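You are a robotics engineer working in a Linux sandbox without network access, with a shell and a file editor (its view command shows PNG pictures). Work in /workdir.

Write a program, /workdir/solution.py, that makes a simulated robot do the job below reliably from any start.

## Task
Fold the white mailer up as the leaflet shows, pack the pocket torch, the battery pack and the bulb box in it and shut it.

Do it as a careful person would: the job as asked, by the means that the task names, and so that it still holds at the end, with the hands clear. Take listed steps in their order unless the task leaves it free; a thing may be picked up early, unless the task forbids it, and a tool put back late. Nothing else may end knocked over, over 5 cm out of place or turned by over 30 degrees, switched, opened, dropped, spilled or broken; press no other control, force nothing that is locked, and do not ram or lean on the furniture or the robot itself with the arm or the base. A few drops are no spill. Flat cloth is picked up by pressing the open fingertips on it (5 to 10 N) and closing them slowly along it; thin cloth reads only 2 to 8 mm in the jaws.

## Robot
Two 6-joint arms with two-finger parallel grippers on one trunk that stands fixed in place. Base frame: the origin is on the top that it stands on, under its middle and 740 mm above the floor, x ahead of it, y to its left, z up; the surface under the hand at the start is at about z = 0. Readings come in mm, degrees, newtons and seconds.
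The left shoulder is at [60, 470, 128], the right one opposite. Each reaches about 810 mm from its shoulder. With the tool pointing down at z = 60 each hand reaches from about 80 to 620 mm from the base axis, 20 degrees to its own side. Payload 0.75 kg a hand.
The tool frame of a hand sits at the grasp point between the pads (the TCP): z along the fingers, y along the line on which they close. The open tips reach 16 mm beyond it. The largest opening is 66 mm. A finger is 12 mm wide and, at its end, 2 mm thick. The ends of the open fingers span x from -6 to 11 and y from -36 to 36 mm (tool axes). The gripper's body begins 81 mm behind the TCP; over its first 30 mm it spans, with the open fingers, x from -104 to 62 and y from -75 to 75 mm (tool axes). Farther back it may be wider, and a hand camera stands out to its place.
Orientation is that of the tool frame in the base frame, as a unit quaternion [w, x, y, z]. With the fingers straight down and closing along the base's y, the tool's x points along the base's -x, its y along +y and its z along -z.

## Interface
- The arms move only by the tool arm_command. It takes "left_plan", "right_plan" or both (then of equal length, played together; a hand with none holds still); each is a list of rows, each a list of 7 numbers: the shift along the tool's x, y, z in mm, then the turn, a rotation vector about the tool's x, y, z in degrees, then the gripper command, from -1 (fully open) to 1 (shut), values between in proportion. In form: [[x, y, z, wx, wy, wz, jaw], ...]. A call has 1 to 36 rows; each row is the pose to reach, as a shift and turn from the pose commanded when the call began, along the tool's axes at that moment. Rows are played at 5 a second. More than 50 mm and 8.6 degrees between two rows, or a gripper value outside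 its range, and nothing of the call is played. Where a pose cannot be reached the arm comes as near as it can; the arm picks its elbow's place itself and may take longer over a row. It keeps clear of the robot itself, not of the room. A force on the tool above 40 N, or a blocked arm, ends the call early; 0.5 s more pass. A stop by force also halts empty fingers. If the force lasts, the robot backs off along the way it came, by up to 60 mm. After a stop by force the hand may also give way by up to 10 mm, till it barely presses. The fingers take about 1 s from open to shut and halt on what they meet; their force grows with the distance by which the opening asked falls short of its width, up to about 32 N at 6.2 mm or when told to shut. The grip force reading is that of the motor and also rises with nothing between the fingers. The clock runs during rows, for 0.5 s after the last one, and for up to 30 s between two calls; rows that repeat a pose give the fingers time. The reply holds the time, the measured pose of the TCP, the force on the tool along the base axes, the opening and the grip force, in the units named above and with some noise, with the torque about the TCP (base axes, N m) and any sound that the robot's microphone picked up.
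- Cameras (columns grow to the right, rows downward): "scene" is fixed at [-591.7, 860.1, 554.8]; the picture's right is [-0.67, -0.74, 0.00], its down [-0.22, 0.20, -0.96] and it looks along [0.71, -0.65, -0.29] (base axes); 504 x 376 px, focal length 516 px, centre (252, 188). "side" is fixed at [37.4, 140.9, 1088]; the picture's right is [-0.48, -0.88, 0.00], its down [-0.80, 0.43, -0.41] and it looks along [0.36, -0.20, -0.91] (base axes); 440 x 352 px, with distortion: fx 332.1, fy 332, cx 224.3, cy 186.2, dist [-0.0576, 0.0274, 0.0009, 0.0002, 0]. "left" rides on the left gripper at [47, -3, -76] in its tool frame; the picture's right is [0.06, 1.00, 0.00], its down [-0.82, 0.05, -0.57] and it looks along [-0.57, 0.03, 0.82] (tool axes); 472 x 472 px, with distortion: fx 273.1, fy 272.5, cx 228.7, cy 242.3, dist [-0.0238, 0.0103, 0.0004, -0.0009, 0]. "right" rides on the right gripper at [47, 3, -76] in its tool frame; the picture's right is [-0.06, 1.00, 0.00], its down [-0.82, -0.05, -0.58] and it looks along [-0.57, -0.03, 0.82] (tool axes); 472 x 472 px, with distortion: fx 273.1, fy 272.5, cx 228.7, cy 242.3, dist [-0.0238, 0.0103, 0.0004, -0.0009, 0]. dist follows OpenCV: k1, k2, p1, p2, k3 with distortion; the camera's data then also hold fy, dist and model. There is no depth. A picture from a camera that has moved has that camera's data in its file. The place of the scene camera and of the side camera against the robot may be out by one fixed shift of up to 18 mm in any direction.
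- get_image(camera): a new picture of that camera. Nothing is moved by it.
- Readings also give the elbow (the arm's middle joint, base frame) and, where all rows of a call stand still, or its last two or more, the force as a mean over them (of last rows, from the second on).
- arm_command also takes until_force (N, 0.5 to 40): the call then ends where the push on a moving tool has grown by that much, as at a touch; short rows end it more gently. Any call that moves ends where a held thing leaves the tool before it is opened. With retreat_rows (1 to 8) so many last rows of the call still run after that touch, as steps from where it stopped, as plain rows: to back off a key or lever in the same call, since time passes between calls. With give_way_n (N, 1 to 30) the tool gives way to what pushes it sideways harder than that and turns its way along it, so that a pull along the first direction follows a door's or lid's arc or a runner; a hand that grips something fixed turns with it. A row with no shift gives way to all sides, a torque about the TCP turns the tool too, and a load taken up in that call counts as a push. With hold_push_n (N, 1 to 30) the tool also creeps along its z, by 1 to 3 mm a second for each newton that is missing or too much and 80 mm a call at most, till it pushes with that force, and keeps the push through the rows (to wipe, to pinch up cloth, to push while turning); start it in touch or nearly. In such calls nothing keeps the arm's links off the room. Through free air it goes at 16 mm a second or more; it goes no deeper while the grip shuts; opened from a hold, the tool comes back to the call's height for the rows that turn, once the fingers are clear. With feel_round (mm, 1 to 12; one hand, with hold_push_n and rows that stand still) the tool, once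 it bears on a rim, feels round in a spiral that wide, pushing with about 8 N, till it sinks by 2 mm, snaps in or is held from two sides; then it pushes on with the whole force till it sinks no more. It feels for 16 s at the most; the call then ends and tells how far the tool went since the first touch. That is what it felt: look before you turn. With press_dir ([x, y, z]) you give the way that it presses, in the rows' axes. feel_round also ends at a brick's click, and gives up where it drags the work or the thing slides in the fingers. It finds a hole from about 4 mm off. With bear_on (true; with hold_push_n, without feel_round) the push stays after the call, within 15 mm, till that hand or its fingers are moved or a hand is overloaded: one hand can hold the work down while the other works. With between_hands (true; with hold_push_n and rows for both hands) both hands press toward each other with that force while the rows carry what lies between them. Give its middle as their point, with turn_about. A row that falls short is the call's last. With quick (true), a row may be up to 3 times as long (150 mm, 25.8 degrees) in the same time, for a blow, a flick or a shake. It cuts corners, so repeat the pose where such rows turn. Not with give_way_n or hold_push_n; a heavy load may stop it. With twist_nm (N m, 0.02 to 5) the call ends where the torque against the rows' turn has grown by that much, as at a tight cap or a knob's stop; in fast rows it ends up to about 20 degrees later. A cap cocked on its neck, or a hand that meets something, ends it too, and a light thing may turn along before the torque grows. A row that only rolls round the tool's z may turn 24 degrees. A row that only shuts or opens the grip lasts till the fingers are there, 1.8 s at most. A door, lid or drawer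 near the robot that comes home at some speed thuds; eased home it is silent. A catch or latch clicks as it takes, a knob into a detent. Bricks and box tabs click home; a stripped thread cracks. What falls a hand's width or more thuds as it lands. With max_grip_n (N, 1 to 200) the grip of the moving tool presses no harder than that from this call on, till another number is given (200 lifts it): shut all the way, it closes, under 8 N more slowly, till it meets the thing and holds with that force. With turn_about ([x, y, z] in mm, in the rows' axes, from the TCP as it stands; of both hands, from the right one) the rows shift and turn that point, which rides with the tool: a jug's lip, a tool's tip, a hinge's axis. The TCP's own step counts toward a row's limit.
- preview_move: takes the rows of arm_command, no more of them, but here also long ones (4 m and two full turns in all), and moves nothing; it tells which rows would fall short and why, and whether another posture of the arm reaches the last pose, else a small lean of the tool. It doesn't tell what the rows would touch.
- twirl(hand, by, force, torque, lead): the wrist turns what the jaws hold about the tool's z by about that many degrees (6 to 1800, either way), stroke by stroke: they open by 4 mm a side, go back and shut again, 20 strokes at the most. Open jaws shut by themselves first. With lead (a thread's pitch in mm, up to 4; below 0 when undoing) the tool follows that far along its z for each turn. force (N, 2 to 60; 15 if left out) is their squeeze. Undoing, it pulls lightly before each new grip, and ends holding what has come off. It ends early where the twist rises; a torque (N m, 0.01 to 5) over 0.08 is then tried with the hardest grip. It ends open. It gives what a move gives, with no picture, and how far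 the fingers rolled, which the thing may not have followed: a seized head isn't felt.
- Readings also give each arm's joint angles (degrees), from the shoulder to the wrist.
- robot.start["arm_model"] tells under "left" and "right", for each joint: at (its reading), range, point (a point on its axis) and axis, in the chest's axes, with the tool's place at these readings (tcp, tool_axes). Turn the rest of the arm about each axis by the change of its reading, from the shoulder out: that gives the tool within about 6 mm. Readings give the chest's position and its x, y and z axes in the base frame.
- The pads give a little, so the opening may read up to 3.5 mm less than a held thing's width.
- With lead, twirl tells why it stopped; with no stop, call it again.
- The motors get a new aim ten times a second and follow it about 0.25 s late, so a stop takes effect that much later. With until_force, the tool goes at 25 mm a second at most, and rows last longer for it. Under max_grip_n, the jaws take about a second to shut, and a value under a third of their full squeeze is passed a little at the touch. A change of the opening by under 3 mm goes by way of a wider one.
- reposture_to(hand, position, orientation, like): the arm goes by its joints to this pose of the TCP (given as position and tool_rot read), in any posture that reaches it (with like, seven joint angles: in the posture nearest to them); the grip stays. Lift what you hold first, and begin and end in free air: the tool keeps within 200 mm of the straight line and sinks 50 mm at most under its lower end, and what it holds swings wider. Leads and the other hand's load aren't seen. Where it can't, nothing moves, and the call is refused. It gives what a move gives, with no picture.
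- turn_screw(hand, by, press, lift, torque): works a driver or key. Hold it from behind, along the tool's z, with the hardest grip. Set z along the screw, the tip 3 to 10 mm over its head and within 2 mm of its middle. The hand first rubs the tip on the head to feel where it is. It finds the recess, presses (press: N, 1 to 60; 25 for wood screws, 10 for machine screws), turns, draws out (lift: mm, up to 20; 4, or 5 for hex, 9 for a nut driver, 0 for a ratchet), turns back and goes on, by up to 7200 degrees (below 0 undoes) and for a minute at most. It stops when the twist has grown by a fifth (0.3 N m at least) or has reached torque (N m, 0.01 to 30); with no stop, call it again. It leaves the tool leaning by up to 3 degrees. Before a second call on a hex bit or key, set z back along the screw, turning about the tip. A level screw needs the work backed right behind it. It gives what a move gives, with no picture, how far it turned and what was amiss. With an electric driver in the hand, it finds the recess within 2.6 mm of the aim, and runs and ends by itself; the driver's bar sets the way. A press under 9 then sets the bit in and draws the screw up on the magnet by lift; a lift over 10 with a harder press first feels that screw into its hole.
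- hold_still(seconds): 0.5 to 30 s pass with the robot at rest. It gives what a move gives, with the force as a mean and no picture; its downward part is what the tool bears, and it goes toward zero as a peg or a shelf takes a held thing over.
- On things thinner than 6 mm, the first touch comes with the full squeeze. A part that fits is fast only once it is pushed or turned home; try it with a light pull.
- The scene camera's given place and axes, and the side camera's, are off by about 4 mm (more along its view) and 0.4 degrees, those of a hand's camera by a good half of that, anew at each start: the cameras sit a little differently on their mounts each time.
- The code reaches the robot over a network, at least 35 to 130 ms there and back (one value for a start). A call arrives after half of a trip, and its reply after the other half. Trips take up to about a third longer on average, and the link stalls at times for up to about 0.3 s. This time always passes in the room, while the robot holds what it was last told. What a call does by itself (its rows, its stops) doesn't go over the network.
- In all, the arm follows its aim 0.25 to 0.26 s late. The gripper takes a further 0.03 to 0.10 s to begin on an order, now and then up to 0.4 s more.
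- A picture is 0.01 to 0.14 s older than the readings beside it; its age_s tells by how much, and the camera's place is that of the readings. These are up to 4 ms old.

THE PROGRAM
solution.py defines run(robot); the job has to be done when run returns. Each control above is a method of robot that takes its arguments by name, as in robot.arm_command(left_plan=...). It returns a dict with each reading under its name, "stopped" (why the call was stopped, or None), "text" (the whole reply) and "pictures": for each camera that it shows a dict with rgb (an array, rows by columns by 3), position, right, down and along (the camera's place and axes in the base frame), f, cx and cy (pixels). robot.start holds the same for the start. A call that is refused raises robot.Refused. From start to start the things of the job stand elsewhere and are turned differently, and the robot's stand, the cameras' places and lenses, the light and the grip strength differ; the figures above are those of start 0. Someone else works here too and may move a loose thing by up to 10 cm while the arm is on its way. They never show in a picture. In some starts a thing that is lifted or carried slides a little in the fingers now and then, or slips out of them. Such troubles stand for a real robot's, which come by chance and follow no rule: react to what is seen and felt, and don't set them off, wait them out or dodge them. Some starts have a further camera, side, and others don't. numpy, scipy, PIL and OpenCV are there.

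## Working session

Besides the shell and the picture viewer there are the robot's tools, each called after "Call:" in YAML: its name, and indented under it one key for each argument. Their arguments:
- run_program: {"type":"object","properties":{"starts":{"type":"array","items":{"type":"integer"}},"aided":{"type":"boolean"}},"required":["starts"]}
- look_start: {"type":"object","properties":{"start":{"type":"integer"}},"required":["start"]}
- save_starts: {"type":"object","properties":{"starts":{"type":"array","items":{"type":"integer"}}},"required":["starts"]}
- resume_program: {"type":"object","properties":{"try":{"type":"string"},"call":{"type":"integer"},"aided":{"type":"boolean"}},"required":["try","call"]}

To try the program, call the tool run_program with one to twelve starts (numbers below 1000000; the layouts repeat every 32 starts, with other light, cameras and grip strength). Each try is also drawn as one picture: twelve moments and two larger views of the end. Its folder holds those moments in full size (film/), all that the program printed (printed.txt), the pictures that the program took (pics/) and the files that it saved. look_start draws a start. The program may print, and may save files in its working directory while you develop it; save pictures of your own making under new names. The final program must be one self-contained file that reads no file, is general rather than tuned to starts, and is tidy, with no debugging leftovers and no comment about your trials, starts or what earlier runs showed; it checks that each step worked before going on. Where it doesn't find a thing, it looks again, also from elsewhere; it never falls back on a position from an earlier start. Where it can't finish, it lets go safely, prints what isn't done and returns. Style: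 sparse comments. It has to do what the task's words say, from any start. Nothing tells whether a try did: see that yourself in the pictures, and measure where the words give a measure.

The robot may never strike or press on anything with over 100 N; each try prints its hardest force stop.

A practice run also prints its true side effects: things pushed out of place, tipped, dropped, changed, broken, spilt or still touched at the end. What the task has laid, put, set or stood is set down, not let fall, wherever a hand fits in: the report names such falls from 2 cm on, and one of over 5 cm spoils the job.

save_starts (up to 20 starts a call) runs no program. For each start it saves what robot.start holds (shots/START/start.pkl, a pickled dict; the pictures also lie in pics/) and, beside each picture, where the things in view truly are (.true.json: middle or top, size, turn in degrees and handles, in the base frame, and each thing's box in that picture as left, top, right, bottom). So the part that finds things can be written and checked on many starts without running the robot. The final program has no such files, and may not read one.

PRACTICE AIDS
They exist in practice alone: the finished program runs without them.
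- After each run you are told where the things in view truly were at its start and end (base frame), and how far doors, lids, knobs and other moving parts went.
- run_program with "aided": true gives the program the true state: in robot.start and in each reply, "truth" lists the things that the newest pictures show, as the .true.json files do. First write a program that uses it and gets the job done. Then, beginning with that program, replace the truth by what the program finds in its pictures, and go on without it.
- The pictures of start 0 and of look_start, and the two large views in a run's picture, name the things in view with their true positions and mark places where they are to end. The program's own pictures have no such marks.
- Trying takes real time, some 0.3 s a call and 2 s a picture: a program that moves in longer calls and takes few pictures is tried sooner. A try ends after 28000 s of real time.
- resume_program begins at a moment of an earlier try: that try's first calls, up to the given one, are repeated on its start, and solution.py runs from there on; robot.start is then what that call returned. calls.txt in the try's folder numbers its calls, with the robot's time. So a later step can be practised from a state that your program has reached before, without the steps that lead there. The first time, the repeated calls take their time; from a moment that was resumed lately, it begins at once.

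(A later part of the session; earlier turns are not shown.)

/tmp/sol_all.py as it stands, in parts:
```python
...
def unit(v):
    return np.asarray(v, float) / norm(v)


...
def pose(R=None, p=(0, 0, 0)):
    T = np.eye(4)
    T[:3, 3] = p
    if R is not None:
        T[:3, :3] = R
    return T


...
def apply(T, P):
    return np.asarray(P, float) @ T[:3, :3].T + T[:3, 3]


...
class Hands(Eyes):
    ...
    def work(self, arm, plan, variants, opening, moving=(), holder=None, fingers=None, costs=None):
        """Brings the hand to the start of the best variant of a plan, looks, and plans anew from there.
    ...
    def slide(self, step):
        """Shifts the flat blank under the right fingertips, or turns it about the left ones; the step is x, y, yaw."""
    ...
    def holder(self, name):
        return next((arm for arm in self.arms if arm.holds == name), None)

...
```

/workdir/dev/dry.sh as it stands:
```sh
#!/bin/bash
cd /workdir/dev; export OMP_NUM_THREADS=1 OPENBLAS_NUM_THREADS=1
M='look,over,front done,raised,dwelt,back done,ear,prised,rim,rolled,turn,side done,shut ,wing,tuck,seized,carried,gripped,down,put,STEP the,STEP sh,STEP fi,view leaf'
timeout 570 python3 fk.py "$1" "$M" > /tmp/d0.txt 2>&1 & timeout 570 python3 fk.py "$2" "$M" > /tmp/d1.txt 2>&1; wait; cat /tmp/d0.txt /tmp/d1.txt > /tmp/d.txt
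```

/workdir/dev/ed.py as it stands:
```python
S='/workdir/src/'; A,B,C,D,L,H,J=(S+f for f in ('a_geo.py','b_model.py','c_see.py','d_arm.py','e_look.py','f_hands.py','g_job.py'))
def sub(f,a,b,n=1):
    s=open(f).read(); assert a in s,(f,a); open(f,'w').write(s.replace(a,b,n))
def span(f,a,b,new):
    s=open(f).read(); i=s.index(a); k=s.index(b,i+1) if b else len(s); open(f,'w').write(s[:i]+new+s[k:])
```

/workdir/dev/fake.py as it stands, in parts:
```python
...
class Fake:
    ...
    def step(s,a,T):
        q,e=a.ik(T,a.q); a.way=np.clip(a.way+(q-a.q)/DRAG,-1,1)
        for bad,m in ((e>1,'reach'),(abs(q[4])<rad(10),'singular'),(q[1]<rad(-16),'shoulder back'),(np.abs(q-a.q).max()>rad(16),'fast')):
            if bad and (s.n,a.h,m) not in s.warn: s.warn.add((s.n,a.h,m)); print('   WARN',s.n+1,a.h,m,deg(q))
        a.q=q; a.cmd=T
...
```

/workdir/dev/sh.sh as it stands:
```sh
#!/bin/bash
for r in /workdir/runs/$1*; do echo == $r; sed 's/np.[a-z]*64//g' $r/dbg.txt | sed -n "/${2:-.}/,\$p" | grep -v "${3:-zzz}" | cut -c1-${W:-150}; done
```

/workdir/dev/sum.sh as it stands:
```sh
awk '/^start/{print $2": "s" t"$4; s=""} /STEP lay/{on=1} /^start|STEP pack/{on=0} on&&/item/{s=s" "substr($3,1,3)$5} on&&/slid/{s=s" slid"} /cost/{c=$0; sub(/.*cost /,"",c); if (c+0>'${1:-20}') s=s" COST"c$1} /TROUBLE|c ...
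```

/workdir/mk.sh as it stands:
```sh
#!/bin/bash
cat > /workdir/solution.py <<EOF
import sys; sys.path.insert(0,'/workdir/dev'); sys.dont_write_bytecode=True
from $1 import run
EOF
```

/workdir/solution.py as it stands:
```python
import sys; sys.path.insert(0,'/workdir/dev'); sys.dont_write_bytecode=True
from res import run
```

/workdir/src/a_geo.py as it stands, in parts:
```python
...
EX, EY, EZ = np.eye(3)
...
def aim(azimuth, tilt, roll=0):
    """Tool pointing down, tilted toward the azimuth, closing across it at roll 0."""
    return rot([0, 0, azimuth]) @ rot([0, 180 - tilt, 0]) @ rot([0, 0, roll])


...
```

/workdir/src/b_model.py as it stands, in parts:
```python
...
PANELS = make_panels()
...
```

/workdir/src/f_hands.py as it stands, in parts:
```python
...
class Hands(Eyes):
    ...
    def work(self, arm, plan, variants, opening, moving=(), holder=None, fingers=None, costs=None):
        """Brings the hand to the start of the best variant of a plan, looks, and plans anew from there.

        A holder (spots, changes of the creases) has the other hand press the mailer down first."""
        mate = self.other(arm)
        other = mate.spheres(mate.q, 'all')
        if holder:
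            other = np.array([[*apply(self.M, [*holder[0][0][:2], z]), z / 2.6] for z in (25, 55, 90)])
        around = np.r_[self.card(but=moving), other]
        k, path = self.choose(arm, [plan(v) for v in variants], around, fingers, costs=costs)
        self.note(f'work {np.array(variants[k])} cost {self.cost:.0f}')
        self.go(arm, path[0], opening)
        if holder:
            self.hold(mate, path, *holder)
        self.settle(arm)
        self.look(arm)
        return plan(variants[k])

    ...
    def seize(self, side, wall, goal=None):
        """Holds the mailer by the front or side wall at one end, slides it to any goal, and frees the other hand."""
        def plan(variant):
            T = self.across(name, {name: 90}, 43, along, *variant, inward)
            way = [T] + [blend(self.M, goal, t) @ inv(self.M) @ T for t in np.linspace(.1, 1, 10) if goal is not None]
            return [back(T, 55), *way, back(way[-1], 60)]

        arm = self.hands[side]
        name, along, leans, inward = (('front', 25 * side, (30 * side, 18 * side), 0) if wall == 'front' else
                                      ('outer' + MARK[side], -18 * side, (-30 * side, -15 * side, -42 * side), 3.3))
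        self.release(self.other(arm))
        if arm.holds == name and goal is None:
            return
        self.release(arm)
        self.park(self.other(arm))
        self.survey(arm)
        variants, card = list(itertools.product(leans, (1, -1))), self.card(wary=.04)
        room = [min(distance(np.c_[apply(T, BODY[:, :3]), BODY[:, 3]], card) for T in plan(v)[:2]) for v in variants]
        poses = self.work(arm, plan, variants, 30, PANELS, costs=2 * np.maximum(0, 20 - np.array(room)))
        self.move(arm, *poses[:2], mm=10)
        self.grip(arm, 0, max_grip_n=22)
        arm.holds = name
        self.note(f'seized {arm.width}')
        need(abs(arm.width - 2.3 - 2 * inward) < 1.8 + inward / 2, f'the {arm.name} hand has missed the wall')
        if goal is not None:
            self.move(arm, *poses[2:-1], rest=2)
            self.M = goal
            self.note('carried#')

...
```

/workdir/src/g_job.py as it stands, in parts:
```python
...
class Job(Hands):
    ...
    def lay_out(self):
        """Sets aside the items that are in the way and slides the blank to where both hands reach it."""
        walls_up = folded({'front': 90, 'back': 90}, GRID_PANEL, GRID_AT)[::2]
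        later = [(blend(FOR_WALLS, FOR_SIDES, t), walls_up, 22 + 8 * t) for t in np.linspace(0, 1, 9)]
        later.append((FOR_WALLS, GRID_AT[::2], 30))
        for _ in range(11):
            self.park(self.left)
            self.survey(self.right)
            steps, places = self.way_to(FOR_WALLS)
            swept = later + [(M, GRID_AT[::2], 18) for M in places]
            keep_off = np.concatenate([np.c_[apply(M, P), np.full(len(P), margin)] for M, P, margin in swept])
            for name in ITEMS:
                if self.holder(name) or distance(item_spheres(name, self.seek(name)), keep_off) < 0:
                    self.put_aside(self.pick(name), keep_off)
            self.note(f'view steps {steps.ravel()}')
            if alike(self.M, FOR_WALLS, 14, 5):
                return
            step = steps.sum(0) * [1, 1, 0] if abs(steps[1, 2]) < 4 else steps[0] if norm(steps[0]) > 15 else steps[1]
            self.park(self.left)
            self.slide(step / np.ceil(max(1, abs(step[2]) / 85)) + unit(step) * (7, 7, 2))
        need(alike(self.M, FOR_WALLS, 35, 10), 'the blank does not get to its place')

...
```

```bash
cd /workdir; W=150 dev/sh.sh 051 'view steps' 'look' | head -80
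```

```text
== /workdir/runs/051_start0
 90 view steps [-14.2  76.3   0.    0.    0.   92.5 -57.   96.    0. ]: M(-1,-5,1)
 92 work 1 cost -0: M(-1,-5,1)
 99 slid: M(-4,-5,1) r(-4,54,3) e(-3,0,1) F(10,0,16)
104 view steps [  0.    0.    0.    0.    0.   92.2 -53.   88.    0. ]: M(-3,-4,0)
104 work 9 cost 1: M(-3,-4,0)
107 work hold [ 0.  54.  16.4] 30 0 cost 2: M(-3,-4,0)
122 slid: M(-7,22,-13) r(192,0,5) e(2,0,1) F(-3,-14,21)
130 view steps [  0.    0.    0.    0.    0.   56.8 -74.9  77.2   0. ]: M(-5,-3,0)
130 work 9 cost 1: M(-5,-3,0)
133 work hold [ 0.  54.  13.1] 30 180 cost 2: M(-5,-3,0)
148 slid: M(5,18,-10) r(107,-80,5) e(2,0,1) F(-10,-8,18)
156 view steps [  0.    0.    0.    0.    0.    8.  -92.2  60.9   0. ]: M(-6,1,0)
156 work 4 cost 0: M(-6,1,0)
159 work hold [  0.   54.  -31.5] 30 0 cost 1: M(-6,1,0)
174 slid: M(2,7,0) r(113,-78,3) e(8,2,0) F(-8,-6,18)
182 view steps [  0.    0.    0.    0.    0.   -2.3 -95.6  59.    0. ]: M(-6,1,0)
182 work 10 cost -2: M(-6,1,0)
190 slid: M(-3,4,1) r(-1,58,5) e(-1,4,1) F(3,-8,18)
194 view steps [ 0.   0.   0.   0.   0.  -2.8  3.8 -5.5  0. ]: M(-7,0,0)
```

```bash
cd /workdir/dev; python3 - <<'E'
from ed import *
sub(J,"self.slide(step / np.ceil(max(1, abs(step[2]) / 85)) + unit(step) * (7, 7, 2))","self.slide(step / np.ceil(max(1, abs(step[2]) / 85)) * (1, 1, 1.15))")
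sub(H,"""        poses = self.work(arm, plan, variants, 30, PANELS, costs=2 * np.maximum(0, 20 - np.array(room)))""","""        costs = 2 * np.maximum(0, 20 - np.array(room)) + [6 * (lean == 18 * side) for lean, _ in variants]
        poses = self.work(arm, plan, variants, 30, PANELS, costs=costs)""")
E
cd ..; WHY=22 TOP=1 dev/dry.sh '[9,1]' '[12,0]' ; sh dev/sum.sh; grep -B1 'cost [2-9][0-9]' /tmp/d.txt | cut -c1-150 | head -40; ./mk.sh full
```

```text
9:     close 15 left -4 STEP finding the things poc(318,93) poc(525,205) bat(334,-423) bat(225,-500) slid slid slid COST43:140 COST27:234 COST29:275 COST26:326 COST28:357 t799
1:  poc(307,119) poc(405,190)  40 TROUBLE the left hand has no way to work at [ 295. -212.   19.]: r(-105,170,28) e(0,0,0) F(0,1,0) t58
12:  poc(327,112) poc(390,205) bul(424,-448) bul(525,-500) slid slid slid slid slid COST27:277 COST29:318 COST27:369 COST24:400 t861
0:  poc(424,51) poc(495,115) bul(358,-428) bul(495,-395) slid slid slid slid slid COST27:274 COST29:315 COST26:366 COST27:397 t851
      12 fast 3 room 19 q5 99 clear -4 at 2/3 sph5 -4 vs (288,4,66) q(39,49,52,19,102,-141)
140 work hold [143 -10 180] 30 0 cost 43:
--
      0 fast 5 room 46 q5 46 clear 4 at 18/31 sph2 4 vs (-84,-30,60) q(36,2,126,3,51,34)
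234 work 1 cost 27:
--
      1 fast 6 room 21 q5 56 clear 2 at 18/31 sph0 2 vs (84,-24,60) q(55,23,95,2,60,55)
275 work -1 cost 29:
--
      1 fast 6 room 22 q5 86 clear 4 at 5/6 sph2 4 vs (12,-54,66) q(52,46,46,21,104,-35)
326 work -90 cost 26:
--
      0 fast 4 room 31 q5 72 clear 6 at 5/6 sph9 6 vs (-54,42,222) q(59,35,61,3,86,58)
357 work 180 cost 28:
370 item bulb box: (426,-396)
374 work 180 cost 20:
--
      0 fast 5 room 46 q5 46 clear 4 at 18/31 sph2 4 vs (-84,-30,60) q(36,2,126,3,51,34)
277 work 1 cost 27:
--
      1 fast 6 room 21 q5 56 clear 2 at 18/31 sph0 2 vs (84,-24,60) q(55,23,95,2,60,55)
318 work -1 cost 29:
--
      1 fast 6 room 22 q5 86 clear 4 at 5/6 sph2 4 vs (12,-54,66) q(52,46,46,21,104,-35)
369 work 90 cost 27:
--
      0 fast 4 room 31 q5 72 clear 6 at 5/6 sph9 6 vs (-54,42,222) q(59,35,61,3,86,58)
400 work 180 cost 24:
--
      0 fast 5 room 46 q5 46 clear 4 at 18/31 sph2 4 vs (-84,-30,60) q(36,2,126,3,51,34)
274 work 1 cost 27:
--
      1 fast 6 room 21 q5 56 clear 2 at 18/31 sph0 2 vs (84,-24,60) q(55,23,95,2,60,55)
315 work -1 cost 29:
--
      1 fast 6 room 22 q5 86 clear 4 at 5/6 sph2 4 vs (12,-54,66) q(52,46,46,21,104,-35)
366 work 90 cost 26:
--
      0 fast 4 room 31 q5 72 clear 6 at 5/6 sph9 6 vs (-54,42,222) q(59,35,61,3,86,58)
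397 work 180 cost 27:
```

```bash
cd /workdir/dev; python3 - <<'E'
from ed import *
sub(H,"""            other = np.array([[*apply(self.M, [*holder[0][0][:2], z]), z / 2.6] for z in (25, 55, 90)])
""","""            x, y, azimuth = holder[0][0]
            other = np.array([[*apply(self.M @ pose(aim(azimuth, 25), (x, y, 0)), -EZ * d), d * .55] for d in (25, 60, 115)])
""")
E
cd ..; SHORT=1 WHY=22 TOP=1 dev/dry.sh 'range(0,16)' 'range(16,32)' ; sh dev/sum.sh | cut -c1-170
```

```text
0:  poc(424,51) poc(495,115) bul(358,-428) bul(495,-395) slid slid slid slid slid t183
1:  poc(307,119) poc(405,190) slid slid slid slid slid t175
2:  slid slid t76
3:  poc(383,174) poc(480,145) bat(245,-477) bat(315,-500) slid slid slid slid t171
4:  poc(302,99) poc(405,190) slid slid slid slid t159
5:  slid slid slid slid slid t149
6:  poc(173,201) poc(180,280) slid slid slid t132
7:  poc(201,99) poc(210,250) bat(318,-445) bat(270,-485) slid slid slid slid t175
8:  bat(192,-331) bat(240,-395) slid slid slid slid t137
9:     close 15 left -4 STEP finding the things poc(318,93) poc(525,205) bat(334,-423) bat(225,-500) slid slid slid t131
10:  poc(350,129) poc(540,205) slid slid slid slid t142
11:  poc(264,122) poc(120,235) bul(496,-287) bul(525,-230) slid slid slid slid t158
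12:  poc(327,112) poc(390,205) bul(424,-448) bul(525,-500) slid slid slid slid slid t191
13:  poc(317,92) poc(405,190) slid slid slid t126
14:  poc(318,127) poc(390,205) bat(215,-424) bat(285,-455) slid slid slid slid slid t200
15:  bat(416,-280) bat(225,-425) bul(313,-386) bul(630,-455) slid bat(225,-425) bat(240,-485) slid slid slid slid slid t218
16:  poc(457,69) poc(465,160) bat(277,-437) bat(240,-485) slid slid slid slid slid t191
17:    CAL only 4 left poc(275,24) poc(465,145) bat(374,-396) bat(435,-350) slid slid bat(435,-350) bat(450,-365) slid slid t176
18:  poc(386,130) poc(450,220) slid slid slid slid slid t172
19:  poc(292,118) poc(390,205) slid slid slid t126
20:  slid slid slid slid slid slid t184
21:  poc(296,142) poc(405,190) bat(424,-351) bat(480,-410) bul(308,-428) bul(240,-455) slid slid slid slid slid slid t220
22:  poc(409,81) poc(480,160) bat(303,-429) bat(285,-485) slid slid slid slid slid t188
23:  slid slid slid slid slid t150
24:  poc(274,133) poc(375,205) bul(250,-402) bul(315,-440) slid slid slid slid slid t189
25:  poc(350,54) poc(450,160) slid slid slid slid t146
26:  poc(246,139) poc(210,250) bat(437,-363) bat(510,-350) slid slid slid slid t164
27:  poc(382,63) poc(465,145) slid slid slid slid t138
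28:  poc(304,148) poc(420,190) slid slid slid slid t141
29:  poc(382,66) poc(465,145) bul(460,-293) bul(480,-380) slid slid slid slid slid t205
30:  poc(428,126) poc(525,175) slid slid slid slid t147
31:     close 14 left -1 STEP finding the things poc(338,85) poc(435,175) slid slid bat(475,-352) bat(600,-470) slid slid t164
```

Call:
run_program:
  starts: [1,9]
  aided: true

```text
start 1: the program ran to its end; ended at 1154 s after 702 calls; force stops 1, the hardest at 40 N; side effects: none; picture: runs/052_start1/film.png
truly, at the start (base frame, mm): white mailer middle [307.0, -158.0, 2.0], turned 167.0 degrees; pocket torch middle [307.0, 119.0, 9.0], turned 59.0 degrees; white mailer inside top [306.0, -162.0, 3.0], turned 167.0 degrees; battery pack middle [308.0, -503.0, 8.0], turned 27.0 degrees; bulb box middle [391.0, -470.0, 8.0], turned 40.0 degrees; lens disc middle [408.0, 435.0, 9.0], turned -90.0 degrees; reflector cup middle [328.0, 435.0, 12.0], turned -90.0 degrees; driver block middle [503.0, 440.0, 13.0], turned -90.0 degrees; lens disc middle [408.0, 360.0, 9.0], turned -90.0 degrees; alloy thumb nut middle [483.0, 380.0, 9.0], turned 90.0 degrees; reflector cup middle [328.0, 360.0, 12.0], turned -90.0 degrees; white mailer left lid wing middle [366.0, -343.0, 2.0], turned to 0.0 degrees (shut 90.0, open 0.0); white mailer tuck flap middle [250.0, -396.0, 2.0], turned to -0.0 degrees (shut 90.0, open 0.0); white mailer lid middle [268.0, -320.0, 2.0], turned to -0.0 degrees (shut 90.0, open 0.0); lens disc middle [408.0, 285.0, 9.0], turned -90.0 degrees; alloy thumb nut middle [533.0, 335.0, 9.0], turned 90.0 degrees
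truly, at the end (base frame, mm): white mailer middle [317.0, 44.0, 2.0], turned 93.0 degrees; pocket torch middle [290.0, 49.0, 12.0], turned 95.0 degrees; white mailer inside top [313.0, 44.0, 3.0], turned 93.0 degrees; battery pack middle [335.0, 65.0, 11.0], turned -87.0 degrees; bulb box middle [332.0, 1.0, 11.0], turned 0.0 degrees; lens disc middle [408.0, 435.0, 9.0], turned -90.0 degrees; reflector cup middle [328.0, 285.0, 12.0], turned -90.0 degrees; lens disc middle [408.0, 285.0, 9.0], turned -90.0 degrees; lamp module middle [258.0, 285.0, 8.0], turned -90.0 degrees; driver block middle [503.0, 440.0, 13.0], turned -90.0 degrees; switch cap middle [488.0, 285.0, 8.0], turned -90.0 degrees; alloy thumb nut middle [533.0, 335.0, 9.0], turned 90.0 degrees; white mailer right wall top middle [312.0, 130.0, 65.0], turned to 82.3 degrees (shut 90.0, open 0.0); white mailer right outer wall middle [312.0, 133.0, 33.0], turned to 89.6 degrees (shut 90.0, open 0.0); white mailer right front ear middle [343.0, 131.0, 33.0], turned to 89.4 degrees (shut 90.0, open 0.0); white mailer right inner wall middle [312.0, 126.0, 34.0], turned to 97.0 degrees (shut 90.0, open 0.0)
truly, parts that move: white mailer left lid wing turns from 90 (shut) to 0 (open) degrees: 0 at the start, 0 to 166.7 on the way, 95.5 at the end; white mailer tuck flap turns from 90 (shut) to 0 (open) degrees: -0 at the start, -0 to 114.9 on the way, 88.1 at the end; white mailer lid turns from 90 (shut) to 0 (open) degrees: -0 at the start, -7.8 to 91.4 on the way, 91.4 at the end; white mailer back wall turns from 90 (shut) to 0 (open) degrees: -0 at the start, -0 to 145.4 on the way, 91.2 at the end; white mailer left back ear turns from 90 (shut) to 0 (open) degrees: 0 at the start, -21.1 to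 142.4 on the way, 89.5 at the end; white mailer right back ear turns from 90 (shut) to 0 (open) degrees: 0 at the start, -21.1 to 135.3 on the way, 89.5 at the end; white mailer right lid wing turns from 90 (shut) to 0 (open) degrees: 0 at the start, 0 to 163.3 on the way, 95.5 at the end; white mailer right outer wall turns from 90 (shut) to 0 (open) degrees: -0 at the start, -0.2 to 90.4 on the way, 89.6 at the end
At laying the blank ready: stopped in row 8 (right hand): the force on the tool passed its limit at 40 N (the readings are from after the stop); the commanded pose is now the measured one
At the back wall: the back wall does not stay up
At the right wing: a wing does not stay folded
The mailer is folded, packed and shut.

start 9: the program ran to its end; ended at 851 s after 545 calls; force stops 0; side effects: none; picture: runs/052_start9/film.png
truly, at the start (base frame, mm): white mailer middle [175.0, -313.0, 2.0], turned -5.0 degrees; pocket torch middle [318.0, 93.0, 9.0], turned -18.0 degrees; white mailer inside top [175.0, -309.0, 3.0], turned -5.0 degrees; battery pack middle [334.0, -423.0, 8.0], turned -133.0 degrees; bulb box middle [426.0, -396.0, 8.0], turned 92.0 degrees; white mailer tuck flap middle [197.0, -69.0, 2.0], turned to -0.0 degrees (shut 90.0, open 0.0); white mailer right outer wall middle [294.0, -324.0, 2.0], turned to -0.0 degrees (shut 90.0, open 0.0); white mailer right wall top middle [329.0, -327.0, 2.0], turned to 0.0 degrees (shut 90.0, open 0.0); white mailer right lid wing middle [290.0, -157.0, 2.0], turned to 0.0 degrees (shut 90.0, open 0.0); white mailer right inner wall middle [363.0, -330.0, 2.0], turned to 0.0 degrees (shut 90.0, open 0.0); white mailer right front ear middle [275.0, -405.0, 2.0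], turned to -0.0 degrees (shut 90.0, open 0.0); white mailer lid middle [190.0, -147.0, 2.0], turned to -0.0 degrees (shut 90.0, open 0.0); white mailer right back ear middle [290.0, -241.0, 2.0], turned to 0.0 degrees (shut 90.0, open 0.0); white mailer front wall middle [167.0, -396.0, 2.0], turned to 0.0 degrees (shut 90.0, open 0.0); white mailer back wall middle [182.0, -229.0, 2.0], turned to -0.0 degrees (shut 90.0, open 0.0); mailer leaflet middle [556.0, -115.0, 133.0], turned -77.0 degrees
truly, at the end (base frame, mm): white mailer middle [269.0, -52.0, 2.0], turned 90.0 degrees; pocket torch middle [243.0, -38.0, 12.0], turned -91.0 degrees; white mailer inside top [265.0, -52.0, 3.0], turned 90.0 degrees; battery pack middle [290.0, -31.0, 11.0], turned 85.0 degrees; bulb box middle [284.0, -88.0, 11.0], turned -179.0 degrees; lens disc middle [358.0, 360.0, 9.0], turned -90.0 degrees; reflector cup middle [278.0, 360.0, 12.0], turned -90.0 degrees; lens disc middle [358.0, 435.0, 9.0], turned -90.0 degrees; reflector cup middle [278.0, 435.0, 12.0], turned -90.0 degrees; alloy thumb nut middle [433.0, 380.0, 9.0], turned 90.0 degrees; lens disc middle [358.0, 285.0, 9.0], turned -90.0 degrees; reflector cup middle [278.0, 285.0, 12.0], turned -90.0 degrees; driver block middle [453.0, 440.0, 13.0], turned -90.0 degrees; switch cap middle [438.0, 285.0, 8.0], turned -90.0 degrees; white mailer left lid wing middle [202.0, -151.0, 115.0], turned to 1.3 degrees (shut 90.0, open 0.0); lamp module middle [208.0, 360.0, 8.0], turned -90.0 degrees
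truly, parts that move: white mailer tuck flap turns from 90 (shut) to 0 (open) degrees: -0 at the start, -0 to 17 on the way, 9.7 at the end; white mailer right outer wall turns from 90 (shut) to 0 (open) degrees: -0 at the start, -0.1 to 90.4 on the way, 89.6 at the end; white mailer right wall top turns from 90 (shut) to 0 (open) degrees: 0 at the start, -0.6 to 90.7 on the way, 81.2 at the end; white mailer right lid wing turns from 90 (shut) to 0 (open) degrees: 0 at the start, -10.4 to 0.1 on the way, -8.4 at the end; white mailer right inner wall turns from 90 (shut) to 0 (open) degrees: 0 at the start, -0.1 to 99.2 on the way, 98 at the end; white mailer right front ear turns from 90 (shut) to 0 (open) degrees: -0 at the start, -31 to 143.5 on the way, 89.5 at the end; white mailer lid turns from 90 (shut) to 0 (open) degrees: -0 at the start, -3 to 10.3 on the way, -1.5 at the end; white mailer right back ear turns from 90 (shut) to 0 (open) degrees: 0 at the start, -18.9 to 140.6 on the way, 89.4 at the end
At the back wall: the mailer is not made out
At packing: not all of the items are seen in the mailer
At packing: the right hand has no way to work at [271. -50.  20.]
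At packing: the right hand has no way to work at [271. -50.  20.]
At packing: the right hand has no way to work at [271. -50.  20.]
At packing: the right hand has no way to work at [264. -36.  20.]
Not done: packing, the left wing, the tuck flap, the right wing, shutting
```

```bash
cd /workdir; W=130 dev/sh.sh 052 . 'look\|view\|shut [0-9]\|item\|work.*cost .$\|work.*cost 1.:\|work.*cost .:\|work.*cost -' | head -110
```

```text
== /workdir/runs/052_start1
  0 STEP finding the things: clock 0
 24 cal 12 10 [ 0.9  0.6 -0.2 -2.8  0.2 -1.7] [ 0.5  0.1 -0.2 -0.8  0.2  1.3]: M(-2,0,1)
 31 STEP laying the blank ready: M(-2,0,1) r(-87,233,301) e(0,0,1) F(-3,-4,4) clock 40
 49 gripped 15.6: M(-1,1,1) l(49,-217,1) e(0,1,-2) F(-1,0,3)
 57 down 15.6: M(-1,1,1) l(-15,-361,5) e(-1,0,0) F(-1,1,2) poc(-15,-358,13,-114,0) bat(-84,335,8,-139,0) bul(-157,284,8,-126,0)
 69 slid: M(-1,-2,1) r(0,52,3) e(0,-2,0) F(1,12,18)
 91 slid: M(21,9,9) r(-101,169,3) e(4,-1,1) F(-9,-8,18)
  117 !! stopped in row 8 (right hand): the force on the tool passed its limit at 40 N (the readings are from after the stop); the
118 TROUBLE stopped in row 8 (right hand): the force on the tool passed its limit at 40 N (the readings are from after the stop); 
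124 STEP laying the blank ready: M(-31,55,-72) r(-121,135,58) e(0,1,2) F(0,1,-3) clock 170
151 slid: M(1,2,2) r(-104,-80,3) e(1,0,0) F(6,-12,21)
167 slid: M(6,4,2) r(-3,61,2) e(-3,6,0) F(3,-7,14)
171 STEP the front wall: M(2,0,0) r(-63,-53,116) e(-1,0,1) F(0,0,0) clock 237
180 prised 60.3: front=40 M(2,-1,0) r(39,-77,22) e(-1,0,2) F(-4,-7,14)
201 over: front=148 fe+=-33 fe-=-33 M(2,3,1) r(31,-14,26) e(1,-2,1) F(-5,-13,10)
203 front done: front=88 fe+=-16 fe-=-16 M(2,3,1) r(29,-129,83) e(-1,2,-2) F(2,2,-3)
209 STEP the back wall: M(3,1,0) r(-118,53,114) e(-1,1,-2) F(1,0,2) clock 305
220 prised 43.9: tuck=12 M(4,2,0) l(-1,234,17) e(-1,-3,-4) F(0,1,6)
224 work hold [143 -10 180] 30 180 cost 24: M(1,-1,0)
240 over: back=128 lid=9 tuck=18 M(2,-2,1) l(21,-120,169) e(1,0,6) F(-3,10,0)
242 raised: back=68 lid=1 tuck=14 M(2,-2,1) l(22,201,231) e(2,1,0) F(3,-4,1)
249 dwelt: back=145 be+=-21 be-=-21 M(2,-11,3) l(45,9,28) e(-2,-6,17) F(0,-1,10)
251 back done: back=86 be+=-9 M(2,-11,3) l(46,143,62) e(1,-1,0) F(4,-5,-2)
259 TROUBLE the back wall does not stay up: M(1,0,0) r(51,-17,181) e(0,1,1) F(1,1,2)
263 STEP the back wall: M(1,0,0) r(93,-42,206) e(-1,-1,0) F(-9,-3,-1) clock 409
266 STEP the left ears: M(0,-3,1) l(121,81,171) e(-1,0,1) F(-4,7,-2) clock 414
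277 seized 2.1: front=90 M(2,-2,1) r(-25,-54,42) e(0,-1,-2) F(0,0,1)
279 carried: back=81 M(1,0,0) t1 r(-25,-52,44) e(0,1,-1) F(-3,5,1)
281 work [-10 -90   0] cost 23: M(-2,-2,0) t1
288 ear over: back=84 be+=135 M(-3,-7,3) t1 l(59,28,24) e(2,-2,2) F(6,4,2)
290 ear done: be+=78 M(-3,-7,3) t1 l(138,7,54) e(1,-1,0) F(-5,-5,-3)
297 ear over: fe+=142 M(-3,-4,0) t1 l(56,-24,19) e(-1,3,0) F(5,3,3)
299 ear done: fe+=82 M(-3,-4,0) t1 l(139,-17,49) e(0,-1,-1) F(-5,-3,-3)
302 STEP the right ears: M(-1,-2,0) t1 l(53,-3,174) e(-1,1,-1) F(-1,-1,-3) clock 487
315 seized 2.5: M(-1,-1,1) l(22,-52,46) e(-3,1,2) F(5,3,0)
317 work [10 90  0] cost 21: M(1,-3,0)
324 ear over: be-=142 M(0,-2,0) r(-56,27,23) e(1,-2,1) F(-3,3,1)
326 ear done: back=80 be-=82 M(0,-2,0) r(-135,6,54) e(2,-1,0) F(0,1,-3)
333 ear over: fe-=149 M(-1,0,0) r(-55,-26,19) e(2,1,0) F(-3,3,2)
335 ear done: fe-=86 M(-1,0,0) r(-137,-15,51) e(2,1,1) F(2,-4,-3)
338 STEP the right wall: M(1,-2,0) r(-97,15,157) e(0,1,-1) F(0,1,0) clock 553
346 upright: back=86 M(2,-2,0) r(-160,41,154) e(1,2,0) F(1,1,-4)
349 work 1 cost 27: M(1,-1,0)
357 prised 61.3: i-=35 M(-1,1,0) r(-185,-15,21) e(-2,0,2) F(-7,6,16)
371 rim: back=83 be-=90 fe-=90 i-=32 o-=90 r-=83 M(1,-3,0) r(-88,-23,37) e(1,-3,4) F(0,-2,6)
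372 rolled: i-=64 r-=90 M(0,-2,0) r(-75,-23,22) e(1,-3,3) F(-4,4,3)
  375 !!  heard: click, click
375 turn 8.9: i-=100 r-=80 M(0,-3,0) r(-85,-23,19) e(0,-2,5) F(-7,6,5)
378 side done: M(0,-3,0) r(-85,-21,106) e(0,-1,1) F(1,0,-3)
378 STEP the left wall: M(0,-3,0) r(-85,-21,106) e(0,-1,1) F(1,0,-3) clock 631
392 seized 8.8: M(-1,-2,0) r(-85,-20,45) e(0,-2,0) F(1,-1,3)
394 work -1 cost 26: M(-1,-1,0)
403 prised 61.2: fe+=84 i+=32 r+=4 M(-2,-2,0) l(184,-15,20) e(1,0,1) F(12,6,11)
414 rim: be+=90 fe+=90 i+=26 o+=90 r+=82 M(-5,-4,0) l(86,-21,39) e(-3,-1,6) F(5,3,4)
415 rolled: i+=60 o+=89 r+=92 M(-5,-4,0) l(73,-20,23) e(-2,0,5) F(6,4,2)
418 turn 8.5: front=87 i+=101 o+=90 r+=79 M(-4,-3,0) l(83,-19,24) e(-3,1,10) F(12,6,6)
  422 !!  heard: click, click
422 turn 8.9: i+=98 r+=82 M(-1,-1,0) t1 l(85,-19,18) e(0,1,3) F(13,6,2)
425 side done: M(-1,-1,1) l(87,-21,103) e(2,-1,-2) F(0,0,-3)
425 STEP packing: M(-1,-1,1) l(87,-21,103) e(2,-1,-2) F(0,0,-3) clock 722
443 seized 8.9: M(0,-22,1) r(-85,-18,45) e(0,-1,0) F(3,-4,2)
445 carried: M(-2,-22,0) r(-87,-18,45) e(-2,0,0) F(-8,6,0)
458 gripped 15.6: M(-1,-2,0) l(174,-95,1) e(2,1,-3) F(0,1,2)
459 work 90 cost 27: M(-1,-2,0)
467 down 15.6: M(-1,-2,0) l(12,25,9) e(0,0,-1) F(-7,-6,-1) poc(7,20,16,1,26) bat(-522,5,8,-63,0) bul(-489,-78,8,-50,0)
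471 put: M(-1,-2,0) l(13,-16,93) e(1,-1,2) F(11,10,-3) poc(7,24,12,1,0) bat(-522,5,8,-63,0) bul(-489,-78,8,-50,0)
480 seized 8.8: M(0,0,0) r(-85,-16,44) e(0,2,0) F(0,-1,3)
482 carried: M(0,-2,0) r(-84,-19,44) e(1,0,0) F(6,-4,0)
495 gripped 52.0: M(0,0,0) r(-452,-17,1) e(0,1,-2) F(0,-1,3)
503 down 51.7: M(0,0,0) r(22,-21,7) e(0,-1,0) F(1,-1,2) poc(8,27,12,1,0) bat(21,-21,15,-176,4) bul(-419,-102,8,-50,0)
507 put: M(1,0,0) r(21,-24,93) e(-1,0,-4) F(1,-1,-3) poc(9,26,12,1,0) bat(21,-21,11,-179,0) bul(-419,-102,8,-50,0)
519 gripped 24.5: M(1,0,0) r(-417,-100,2) e(0,1,-2) F(0,0,2)
527 down 24.5: M(1,0,0) r(-39,-15,7) e(-1,1,-1) F(1,-1,2) poc(9,26,12,1,0) bat(21,-21,11,-179,0) bul(-39,-16,14,-90,3)
531 put: M(-1,0,0) r(-39,-20,94) e(-1,0,-4) F(0,0,-3) poc(7,26,12,1,0) bat(20,-21,11,-179,0) bul(-41,-16,11,-90,0)
534 STEP the left wing: M(1,1,0) r(-1,-8,191) e(-1,-1,0) F(1,-1,0) clock 869
543 seized 8.6: M(-1,0,1) r(-85,-18,45) e(0,0,0) F(5,-6,-1)
545 carried: M(0,0,0) r(-85,-18,45) e(0,0,0) F(-7,6,0)
557 wing over: w+=163 M(-2,-5,0) l(36,42,115) e(3,-3,-2) F(3,3,0)
561 wing done: back=90 w+=96 M(-2,-5,0) l(124,55,136) e(-1,-3,2) F(-3,-4,-2)
565 STEP the tuck flap: M(-1,2,0) l(53,-52,165) e(2,-4,-1) F(4,3,-1) clock 925
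572 work [-30   1] cost 20: M(-1,0,0)
580 seized 8.9: M(-2,-2,0) l(85,-19,45) e(0,-1,0) F(-6,-7,0)
582 carried: M(-1,-3,1) l(86,-20,45) e(1,-2,0) F(-7,-7,0)
596 tuck over 2.0: lid=-8 tuck=98 M(0,1,-1) t1 r(-1,61,165) e(-2,-9,3) F(2,-3,3)
599 tuck done: lid=1 tuck=56 M(2,-3,0) t1 r(-56,-22,203) e(-1,-2,0) F(-5,8,-2)
603 STEP the right wing: M(0,-4,0) t1 r(-35,-109,148) e(0,0,1) F(-1,0,2) clock 988
614 wing over: lid=5 w-=6 M(6,-16,3) t1 r(-35,48,115) e(-1,3,-2) F(-6,5,2)
618 wing done: lid=4 w-=3 M(2,-12,2) t1 r(-124,58,133) e(1,0,0) F(3,-4,-2)
624 TROUBLE a wing does not stay folded: M(0,-2,0) t1 r(-88,-64,144) e(1,1,-2) F(1,-1,1)
628 STEP the right wing: lid=1 M(0,-2,0) r(-130,-52,175) e(1,1,-2) F(3,-4,-1) clock 1033
641 seized 8.9: M(-4,-2,1) l(83,-17,48) e(-2,1,4) F(-4,-5,2)
652 wing over: w-=167 M(-1,-4,0) t1 r(-35,42,116) e(-1,-3,-1) F(-5,4,0)
656 wing done: lid=-1 w-=96 M(0,-3,-1) r(-124,59,132) e(1,1,-1) F(4,-3,-3)
661 STEP shutting: M(-2,-2,0) r(-52,-108,139) e(0,1,1) F(-3,3,-1) clock 1092
691 above 0.6: M(1,4,-2) r(0,-45,56) e(4,3,6) F(-4,4,9)
693 shut done: M(0,4,-2) r(-1,-45,74) e(3,3,-1) F(0,-1,-3)
== /workdir/runs/052_start9
  0 STEP finding the things: clock 0
 24 cal 14 9 [-0.8 -0.1 -0.   1.8  0.3 -3.1] [ 1.  -0.2  0.3 -0.9 -1.7 -1.4]: M(-2,-1,0)
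 31 STEP laying the blank ready: M(-2,-1,0) r(170,-75,293) e(1,-1,1) F(3,4,2) clock 40
 43 gripped 15.9: M(-4,0,0) l(110,416,2) e(0,0,-2) F(0,0,2)
 50 down 15.9: M(-4,0,0) l(186,521,4) e(1,1,0) F(1,-1,2) poc(183,522,11,-35,1) bat(163,-97,8,-128,0) bul(253,-63,8,97,0)
 62 gripped 29.0: M(-4,0,0) r(168,-93,2) e(0,0,-1) F(1,0,3)
 66 down 29.0: M(-4,0,0) r(194,-158,4) e(0,-1,-1) F(1,0,2) poc(183,522,9,-35,1) bat(188,-162,9,-178,0) bul(253,-63,8,97,0)
 75 slid: M(1,-3,1) r(2,59,5) e(1,5,2) F(-2,-11,17)
 87 slid: M(-1,1,0) r(0,59,3) e(0,4,0) F(-1,-13,18)
 91 STEP the front wall: M(-1,-1,0) r(-86,76,131) e(-4,1,0) F(1,7,0) clock 122
100 prised 44.5: M(-1,-3,-1) r(39,-75,18) e(-1,2,-3) F(-1,-4,5)
112 prised 57.2: front=39 M(-1,1,0) r(42,-77,24) e(2,1,4) F(-2,-7,15)
```

```bash
cd /workdir; W=130 dev/sh.sh 052_start9 '^112' 'view [0-9]\|shut [0-9]\|work.*cost .$\|work.*cost 1.:\|work.*cost .:\|work.*cost -' | grep -v '^\(2[3-9].\|3..\|4[0-4].\) look' | head -120;  W=130 dev/sh.sh 052_start1 '^ 99' | sed -n '2,9p';  W=130 dev/sh.sh 052_start1 '^251' | sed -n '2,8p'; W=130 dev/sh.sh 052_start1 '^599' | sed -n '2,12p'
```

```text
== /workdir/runs/052_start9
112 prised 57.2: front=39 M(-1,1,0) r(42,-77,24) e(2,1,4) F(-2,-7,15)
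115 look 215 0.97 0.00 front~17: front=17 M(-1,-1,0)
122 look 137 1.00 0.00 : M(-1,0,0)
130 look 243 0.92 0.00 : M(-3,1,0)
133 over: front=148 fe+=-31 fe-=-31 M(-2,3,1) r(32,-13,27) e(2,-2,2) F(-4,-13,9)
135 front done: front=88 fe+=-15 fe-=-15 M(-2,3,1) r(30,-130,84) e(-1,1,0) F(4,2,-3)
141 look 692 0.94 0.00 front~87 front ear+~-14 front ear-~-15: M(-1,-1,0)
141 STEP the back wall: M(-1,-1,0) r(-114,39,104) e(-1,1,-2) F(1,0,2) clock 203
144 look 389 0.89 0.00 back~0 tuck~1: M(-1,-1,0)
149 look 141 0.99 0.00 : M(-4,0,0)
153 prised 43.7: tuck=6 M(-4,3,0) l(0,234,18) e(-1,-2,-3) F(-1,4,7)
156 look 149 0.99 0.00 tuck~6: M(-4,0,-1)
160 look 139 1.00 0.00 : M(-4,0,-1)
164 prised 45.3: tuck=10 M(-3,-1,-1) l(2,235,18) e(2,-2,-3) F(-1,6,5)
167 look 145 0.99 0.00 tuck~10: M(-3,0,-1)
168 work hold [143 -10 180] 20 180 cost 42: M(-3,0,-1)
173 look 184 0.80 0.00 : M(-2,-2,-1)
180 look 277 0.85 0.00 : M(-2,-1,-1)
183 over: back=129 lid=9 r+=2 tuck=16 w+=-10 M(-2,-2,0) l(22,-119,169) e(1,1,7) F(-6,16,-1)
185 raised: back=122 lid=5 tuck=13 w+=-2 M(-2,-2,0) l(21,199,233) e(1,-1,2) F(4,-4,2)
189 look 31 0.84 0.00 : M(0,1,0)
193 dwelt: back=145 be+=-19 be-=-19 lid=2 w+=-8 M(1,-10,3) l(45,10,28) e(-1,-8,19) F(-1,0,12)
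195 back done: back=124 be+=-7 be-=-7 w+=-6 M(1,-10,3) l(45,143,61) e(0,-1,-1) F(3,-5,-4)
201 look 228 0.35 0.02 back~57 lid~0 tuck~15: back=77 w+=-8 M(-2,-61,-24) t11
204 look 93 0.11 0.15 back~34 lid~1 tuck~15: back=74 lid=-0 M(0,-60,-21)
207 look 122 0.21 0.12 back~90 lid~2 tuck~15: M(0,-60,-21)
208 TROUBLE the mailer is not made out: M(0,-60,-21) r(-143,59,289) e(0,1,0) F(1,9,4)
211 STEP the back wall: M(0,-60,-21) r(-143,59,289) e(0,1,0) F(1,8,4) clock 326
215 look 314 0.74 0.00 back~73 tuck~17: M(-4,-2,0)
222 look 228 0.73 0.00 : M(-3,-2,0)
234 dwelt: back=144 be+=-17 be-=-17 M(-3,-2,0) l(49,13,31) e(12,1,24) F(7,-3,6)
236 back done: back=85 be+=-8 M(-3,-2,0) l(47,145,60) e(2,1,-2) F(4,-2,-4)
242 STEP the left ears: M(-2,0,-1) r(98,-64,129) e(0,1,0) F(2,4,0) clock 383
250 seized 2.3: front=90 M(-1,0,0) r(-23,-53,43) e(2,0,-2) F(-1,1,2)
252 carried: back=82 M(-4,1,0) r(-25,-51,43) e(0,1,-2) F(-3,5,1)
254 work [-10 -90   0] cost 23: M(-1,1,0)
260 ear over: be+=140 M(0,-4,3) t1 l(56,27,25) e(-1,-3,3) F(5,3,2)
262 ear done: be+=80 front=88 M(2,-3,2) t1 l(137,6,55) e(0,-2,0) F(-5,-4,-3)
269 ear over: fe+=144 M(1,0,-1) l(56,-23,18) e(-1,4,-2) F(5,3,2)
271 ear done: fe+=82 M(1,0,-1) l(138,-14,48) e(-1,2,-3) F(-5,-3,-3)
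274 STEP the right ears: M(0,0,-1) l(55,-7,174) e(0,2,-2) F(1,1,-1) clock 449
286 seized 2.4: M(-1,3,-1) l(20,-51,47) e(-5,1,2) F(3,2,1)
288 work [10 90  0] cost 24: M(-1,3,-1)
296 ear over: be-=142 front=90 M(1,-1,-1) r(-56,29,22) e(0,-1,-1) F(-3,3,2)
298 ear done: back=80 be-=81 M(1,-1,-1) r(-137,7,56) e(0,-1,1) F(1,1,-4)
303 ear over: fe-=153 M(-1,3,-1) r(-55,-26,17) e(2,0,-1) F(-3,4,2)
305 ear done: fe-=88 M(-1,3,-1) r(-139,-16,48) e(0,-1,-1) F(1,-3,-3)
308 STEP the right wall: M(-1,1,-1) r(-95,18,146) e(1,-1,-1) F(0,1,-1) clock 511
317 upright: back=86 lid=2 M(0,1,0) r(-167,39,136) e(0,-1,-1) F(1,-1,-5)
321 work 1 cost 27: M(-2,1,0)
329 prised 62.0: fe-=86 i-=35 r-=2 M(-3,2,0) r(-185,-15,21) e(-2,0,3) F(-8,6,16)
341 rim: back=82 be-=90 fe-=90 i-=41 o-=90 r-=81 M(1,-1,-1) r(-88,-22,36) e(1,-2,2) F(0,-1,6)
342 rolled: i-=68 r-=88 M(0,0,-1) r(-74,-22,21) e(1,-2,2) F(-4,3,3)
  345 !!  heard: click, click
345 turn 8.6: i-=100 r-=81 M(0,0,0) r(-83,-22,19) e(2,-2,4) F(-5,4,6)
348 side done: M(0,0,-1) r(-86,-21,104) e(0,-1,-1) F(0,-1,-3)
348 STEP the left wall: M(0,0,-1) r(-86,-21,104) e(0,-1,-1) F(0,-1,-3) clock 587
361 seized 8.5: M(-1,3,0) r(-84,-17,43) e(1,1,-1) F(0,0,2)
363 work -1 cost 26: M(0,2,0)
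372 prised 59.7: i+=34 r+=3 M(-1,3,0) l(184,-16,22) e(1,-1,3) F(12,5,12)
383 rim: be+=90 fe+=90 i+=27 o+=90 r+=80 M(-2,0,-1) l(86,-22,40) e(-3,-2,6) F(4,2,4)
384 rolled: i+=61 o+=89 r+=91 M(-2,0,-1) l(73,-22,25) e(-2,-2,6) F(7,3,2)
  387 !!  heard: click, click
387 turn 8.6: i+=99 o+=90 r+=81 M(-1,1,-1) l(83,-21,22) e(-2,-1,8) F(10,4,3)
390 side done: M(-1,1,-1) l(86,-19,99) e(0,1,-6) F(-1,1,-4)
390 STEP packing: M(-1,1,-1) l(86,-19,99) e(0,1,-6) F(-1,1,-4) clock 665
404 seized 8.5: M(-1,2,0) r(-85,-17,45) e(0,1,1) F(-1,0,2)
406 carried: M(0,3,0) r(-83,-16,47) e(2,2,3) F(-7,5,-1)
417 item pocket torch: (406,192) err(-3,-1,-1)
422 gripped 15.9: M(-1,1,0) l(174,-119,1) e(3,-1,-3) F(1,1,3)
423 work -90 cost 27: M(-1,1,0)
432 down 15.9: M(-1,2,0) l(11,24,11) e(-1,0,2) F(-1,-1,2) poc(13,22,19,180,26) bat(-511,-62,8,87,0) bul(-417,-135,8,2,0)
436 put: M(-1,2,0) l(12,-15,92) e(0,-1,1) F(9,8,-1) poc(13,27,12,180,0) bat(-511,-62,8,87,0) bul(-417,-135,8,2,0)
447 seized 8.8: M(-1,1,0) r(-85,-16,44) e(0,2,0) F(-1,0,3)
449 carried: M(-1,-1,0) r(-84,-19,44) e(1,-1,-1) F(6,-5,-1)
454 look 148 0.61 0.02 lid~-12: M(-2,2,0)
456 item battery pack: (357,-487) err(3,3,-5)
461 gripped 52.3: M(-2,2,0) r(-439,-62,3) e(-1,1,-1) F(1,0,3)
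467 look 27 0.59 0.15 : M(-2,2,0)
469 down 51.9: M(-2,2,0) r(21,-19,7) e(-1,1,0) F(-1,0,3) poc(11,26,12,179,0) bat(19,-21,12,-5,3) bul(-347,-132,8,2,0)
473 put: M(-2,2,0) r(22,-24,93) e(0,0,-4) F(1,-1,-3) poc(11,26,12,179,0) bat(19,-21,11,-5,0) bul(-347,-132,8,2,0)
476 look 135 0.56 0.03 lid~-12: M(-2,2,0)
479 item bulb box: (430,-395) err(-1,5,-2)
484 gripped 24.6: M(-2,2,0) r(-345,-133,1) e(2,2,-2) F(-1,0,2)
490 look 46 0.80 0.03 : M(-2,2,0)
492 down 24.6: M(-2,2,0) r(-37,-15,8) e(1,1,1) F(1,0,2) poc(11,26,12,179,0) bat(19,-21,11,-5,0) bul(-39,-14,15,90,3)
496 put: M(-2,2,0) r(-39,-21,95) e(-1,-1,-2) F(0,0,-3) poc(11,26,12,179,0) bat(19,-21,11,-5,0) bul(-39,-14,11,91,0)
499 look 74 0.44 0.02 : M(-2,2,0)
501 look 147 0.62 0.05 : M(-1,8,0)
501 view packed pocket torch [32.4 31.9]: M(-1,8,0)
501 view packed battery pack [ 22.1 -15. ]: M(-1,8,0)
501 view packed bulb box [-37.8  -8.6]: M(-1,8,0)
502 TROUBLE not all of the items are seen in the mailer: M(-1,8,0) r(-6,34,259) e(2,2,-1) F(0,-1,-3)
505 STEP packing: M(-1,8,0) r(-7,33,260) e(1,2,0) F(1,0,-2) clock 810
512 look 203 0.71 0.02 lid~-10: M(-1,2,1)
513 TROUBLE the right hand has no way to work at [271. -50.  20.]: M(-1,2,1) r(-140,10,176) e(1,0,1) F(-2,5,-1)
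517 STEP packing: M(-1,2,1) r(-170,-22,208) e(0,0,-1) F(-1,6,-2) clock 824
519 look 209 0.71 0.01 lid~-10: M(0,2,1)
520 TROUBLE the right hand has no way to work at [271. -50.  20.]: M(0,2,1) r(-139,14,176) e(1,0,1) F(3,-5,1)
523 STEP packing: M(0,2,1) r(-169,-19,209) e(-1,-1,0) F(-1,6,-1) clock 829
525 look 218 0.74 0.01 lid~-10: M(0,2,1)
526 TROUBLE the right hand has no way to work at [271. -50.  20.]: M(0,2,1) r(-139,14,176) e(1,0,1) F(3,-6,0)
529 STEP packing: M(0,2,1) r(-169,-18,209) e(-1,0,0) F(-1,5,-1) clock 834
531 look 165 0.67 0.04 lid~-11: M(1,2,0)
536 item pocket torch: (264,-32) err(6,1,-1)
537 TROUBLE the right hand has no way to work at [264. -36.  20.]: M(1,3,0) t8 r(5,23,58) e(0,0,-1) F(-6,3,-1)
 99 look 439 0.96 0.00 : M(1,-4,1)
 99 view steps [  0.    0.    0.    0.    0.  -79.2 -68.2  98.8   0. ]: M(1,-4,1)
 99 work 10 cost 3: M(1,-4,1)
102 work hold [   0.    54.  -145.8] 30 0 cost 4: M(1,-4,1)
107 look 50 0.93 0.00 : M(0,-1,1)
114 look 102 0.70 0.00 : M(-2,0,1)
  117 !! stopped in row 8 (right hand): the force on the tool passed its limit at 40 N (the readings are from after the stop); the
118 TROUBLE stopped in row 8 (right hand): the force on the tool passed its limit at 40 N (the readings are from after the stop); 
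251 back done: back=86 be+=-9 M(2,-11,3) l(46,143,62) e(1,-1,0) F(4,-5,-2)
258 look 383 0.74 0.01 back~72 lid~2 tuck~11: M(1,0,0)
259 TROUBLE the back wall does not stay up: M(1,0,0) r(51,-17,181) e(0,1,1) F(1,1,2)
263 STEP the back wall: M(1,0,0) r(93,-42,206) e(-1,-1,0) F(-9,-3,-1) clock 409
266 look 305 0.76 0.00 back~86 tuck~13: M(0,-3,1)
266 STEP the left ears: M(0,-3,1) l(121,81,171) e(-1,0,1) F(-4,7,-2) clock 414
269 look 250 0.60 0.00 : M(1,0,0)
599 tuck done: lid=1 tuck=56 M(2,-3,0) t1 r(-56,-22,203) e(-1,-2,0) F(-5,8,-2)
603 look 126 0.72 0.01 lid~-1 tuck~57: M(0,-4,0) t1
603 STEP the right wing: M(0,-4,0) t1 r(-35,-109,148) e(0,0,1) F(-1,0,2) clock 988
605 look 125 0.75 0.01 lid~-1 wing-~0: M(0,-4,0) t1
606 work [  0 -90 -15] cost 8: M(1,-6,0) t1
613 look 64 0.79 0.00 : M(0,-5,0) t1
614 wing over: lid=5 w-=6 M(6,-16,3) t1 r(-35,48,115) e(-1,3,-2) F(-6,5,2)
618 wing done: lid=4 w-=3 M(2,-12,2) t1 r(-124,58,133) e(1,0,0) F(3,-4,-2)
623 look 94 0.69 0.01 lid~6 wing-~3: M(0,-2,0) t1
624 TROUBLE a wing does not stay folded: M(0,-2,0) t1 r(-88,-64,144) e(1,1,-2) F(1,-1,1)
628 STEP the right wing: lid=1 M(0,-2,0) r(-130,-52,175) e(1,1,-2) F(3,-4,-1) clock 1033
```

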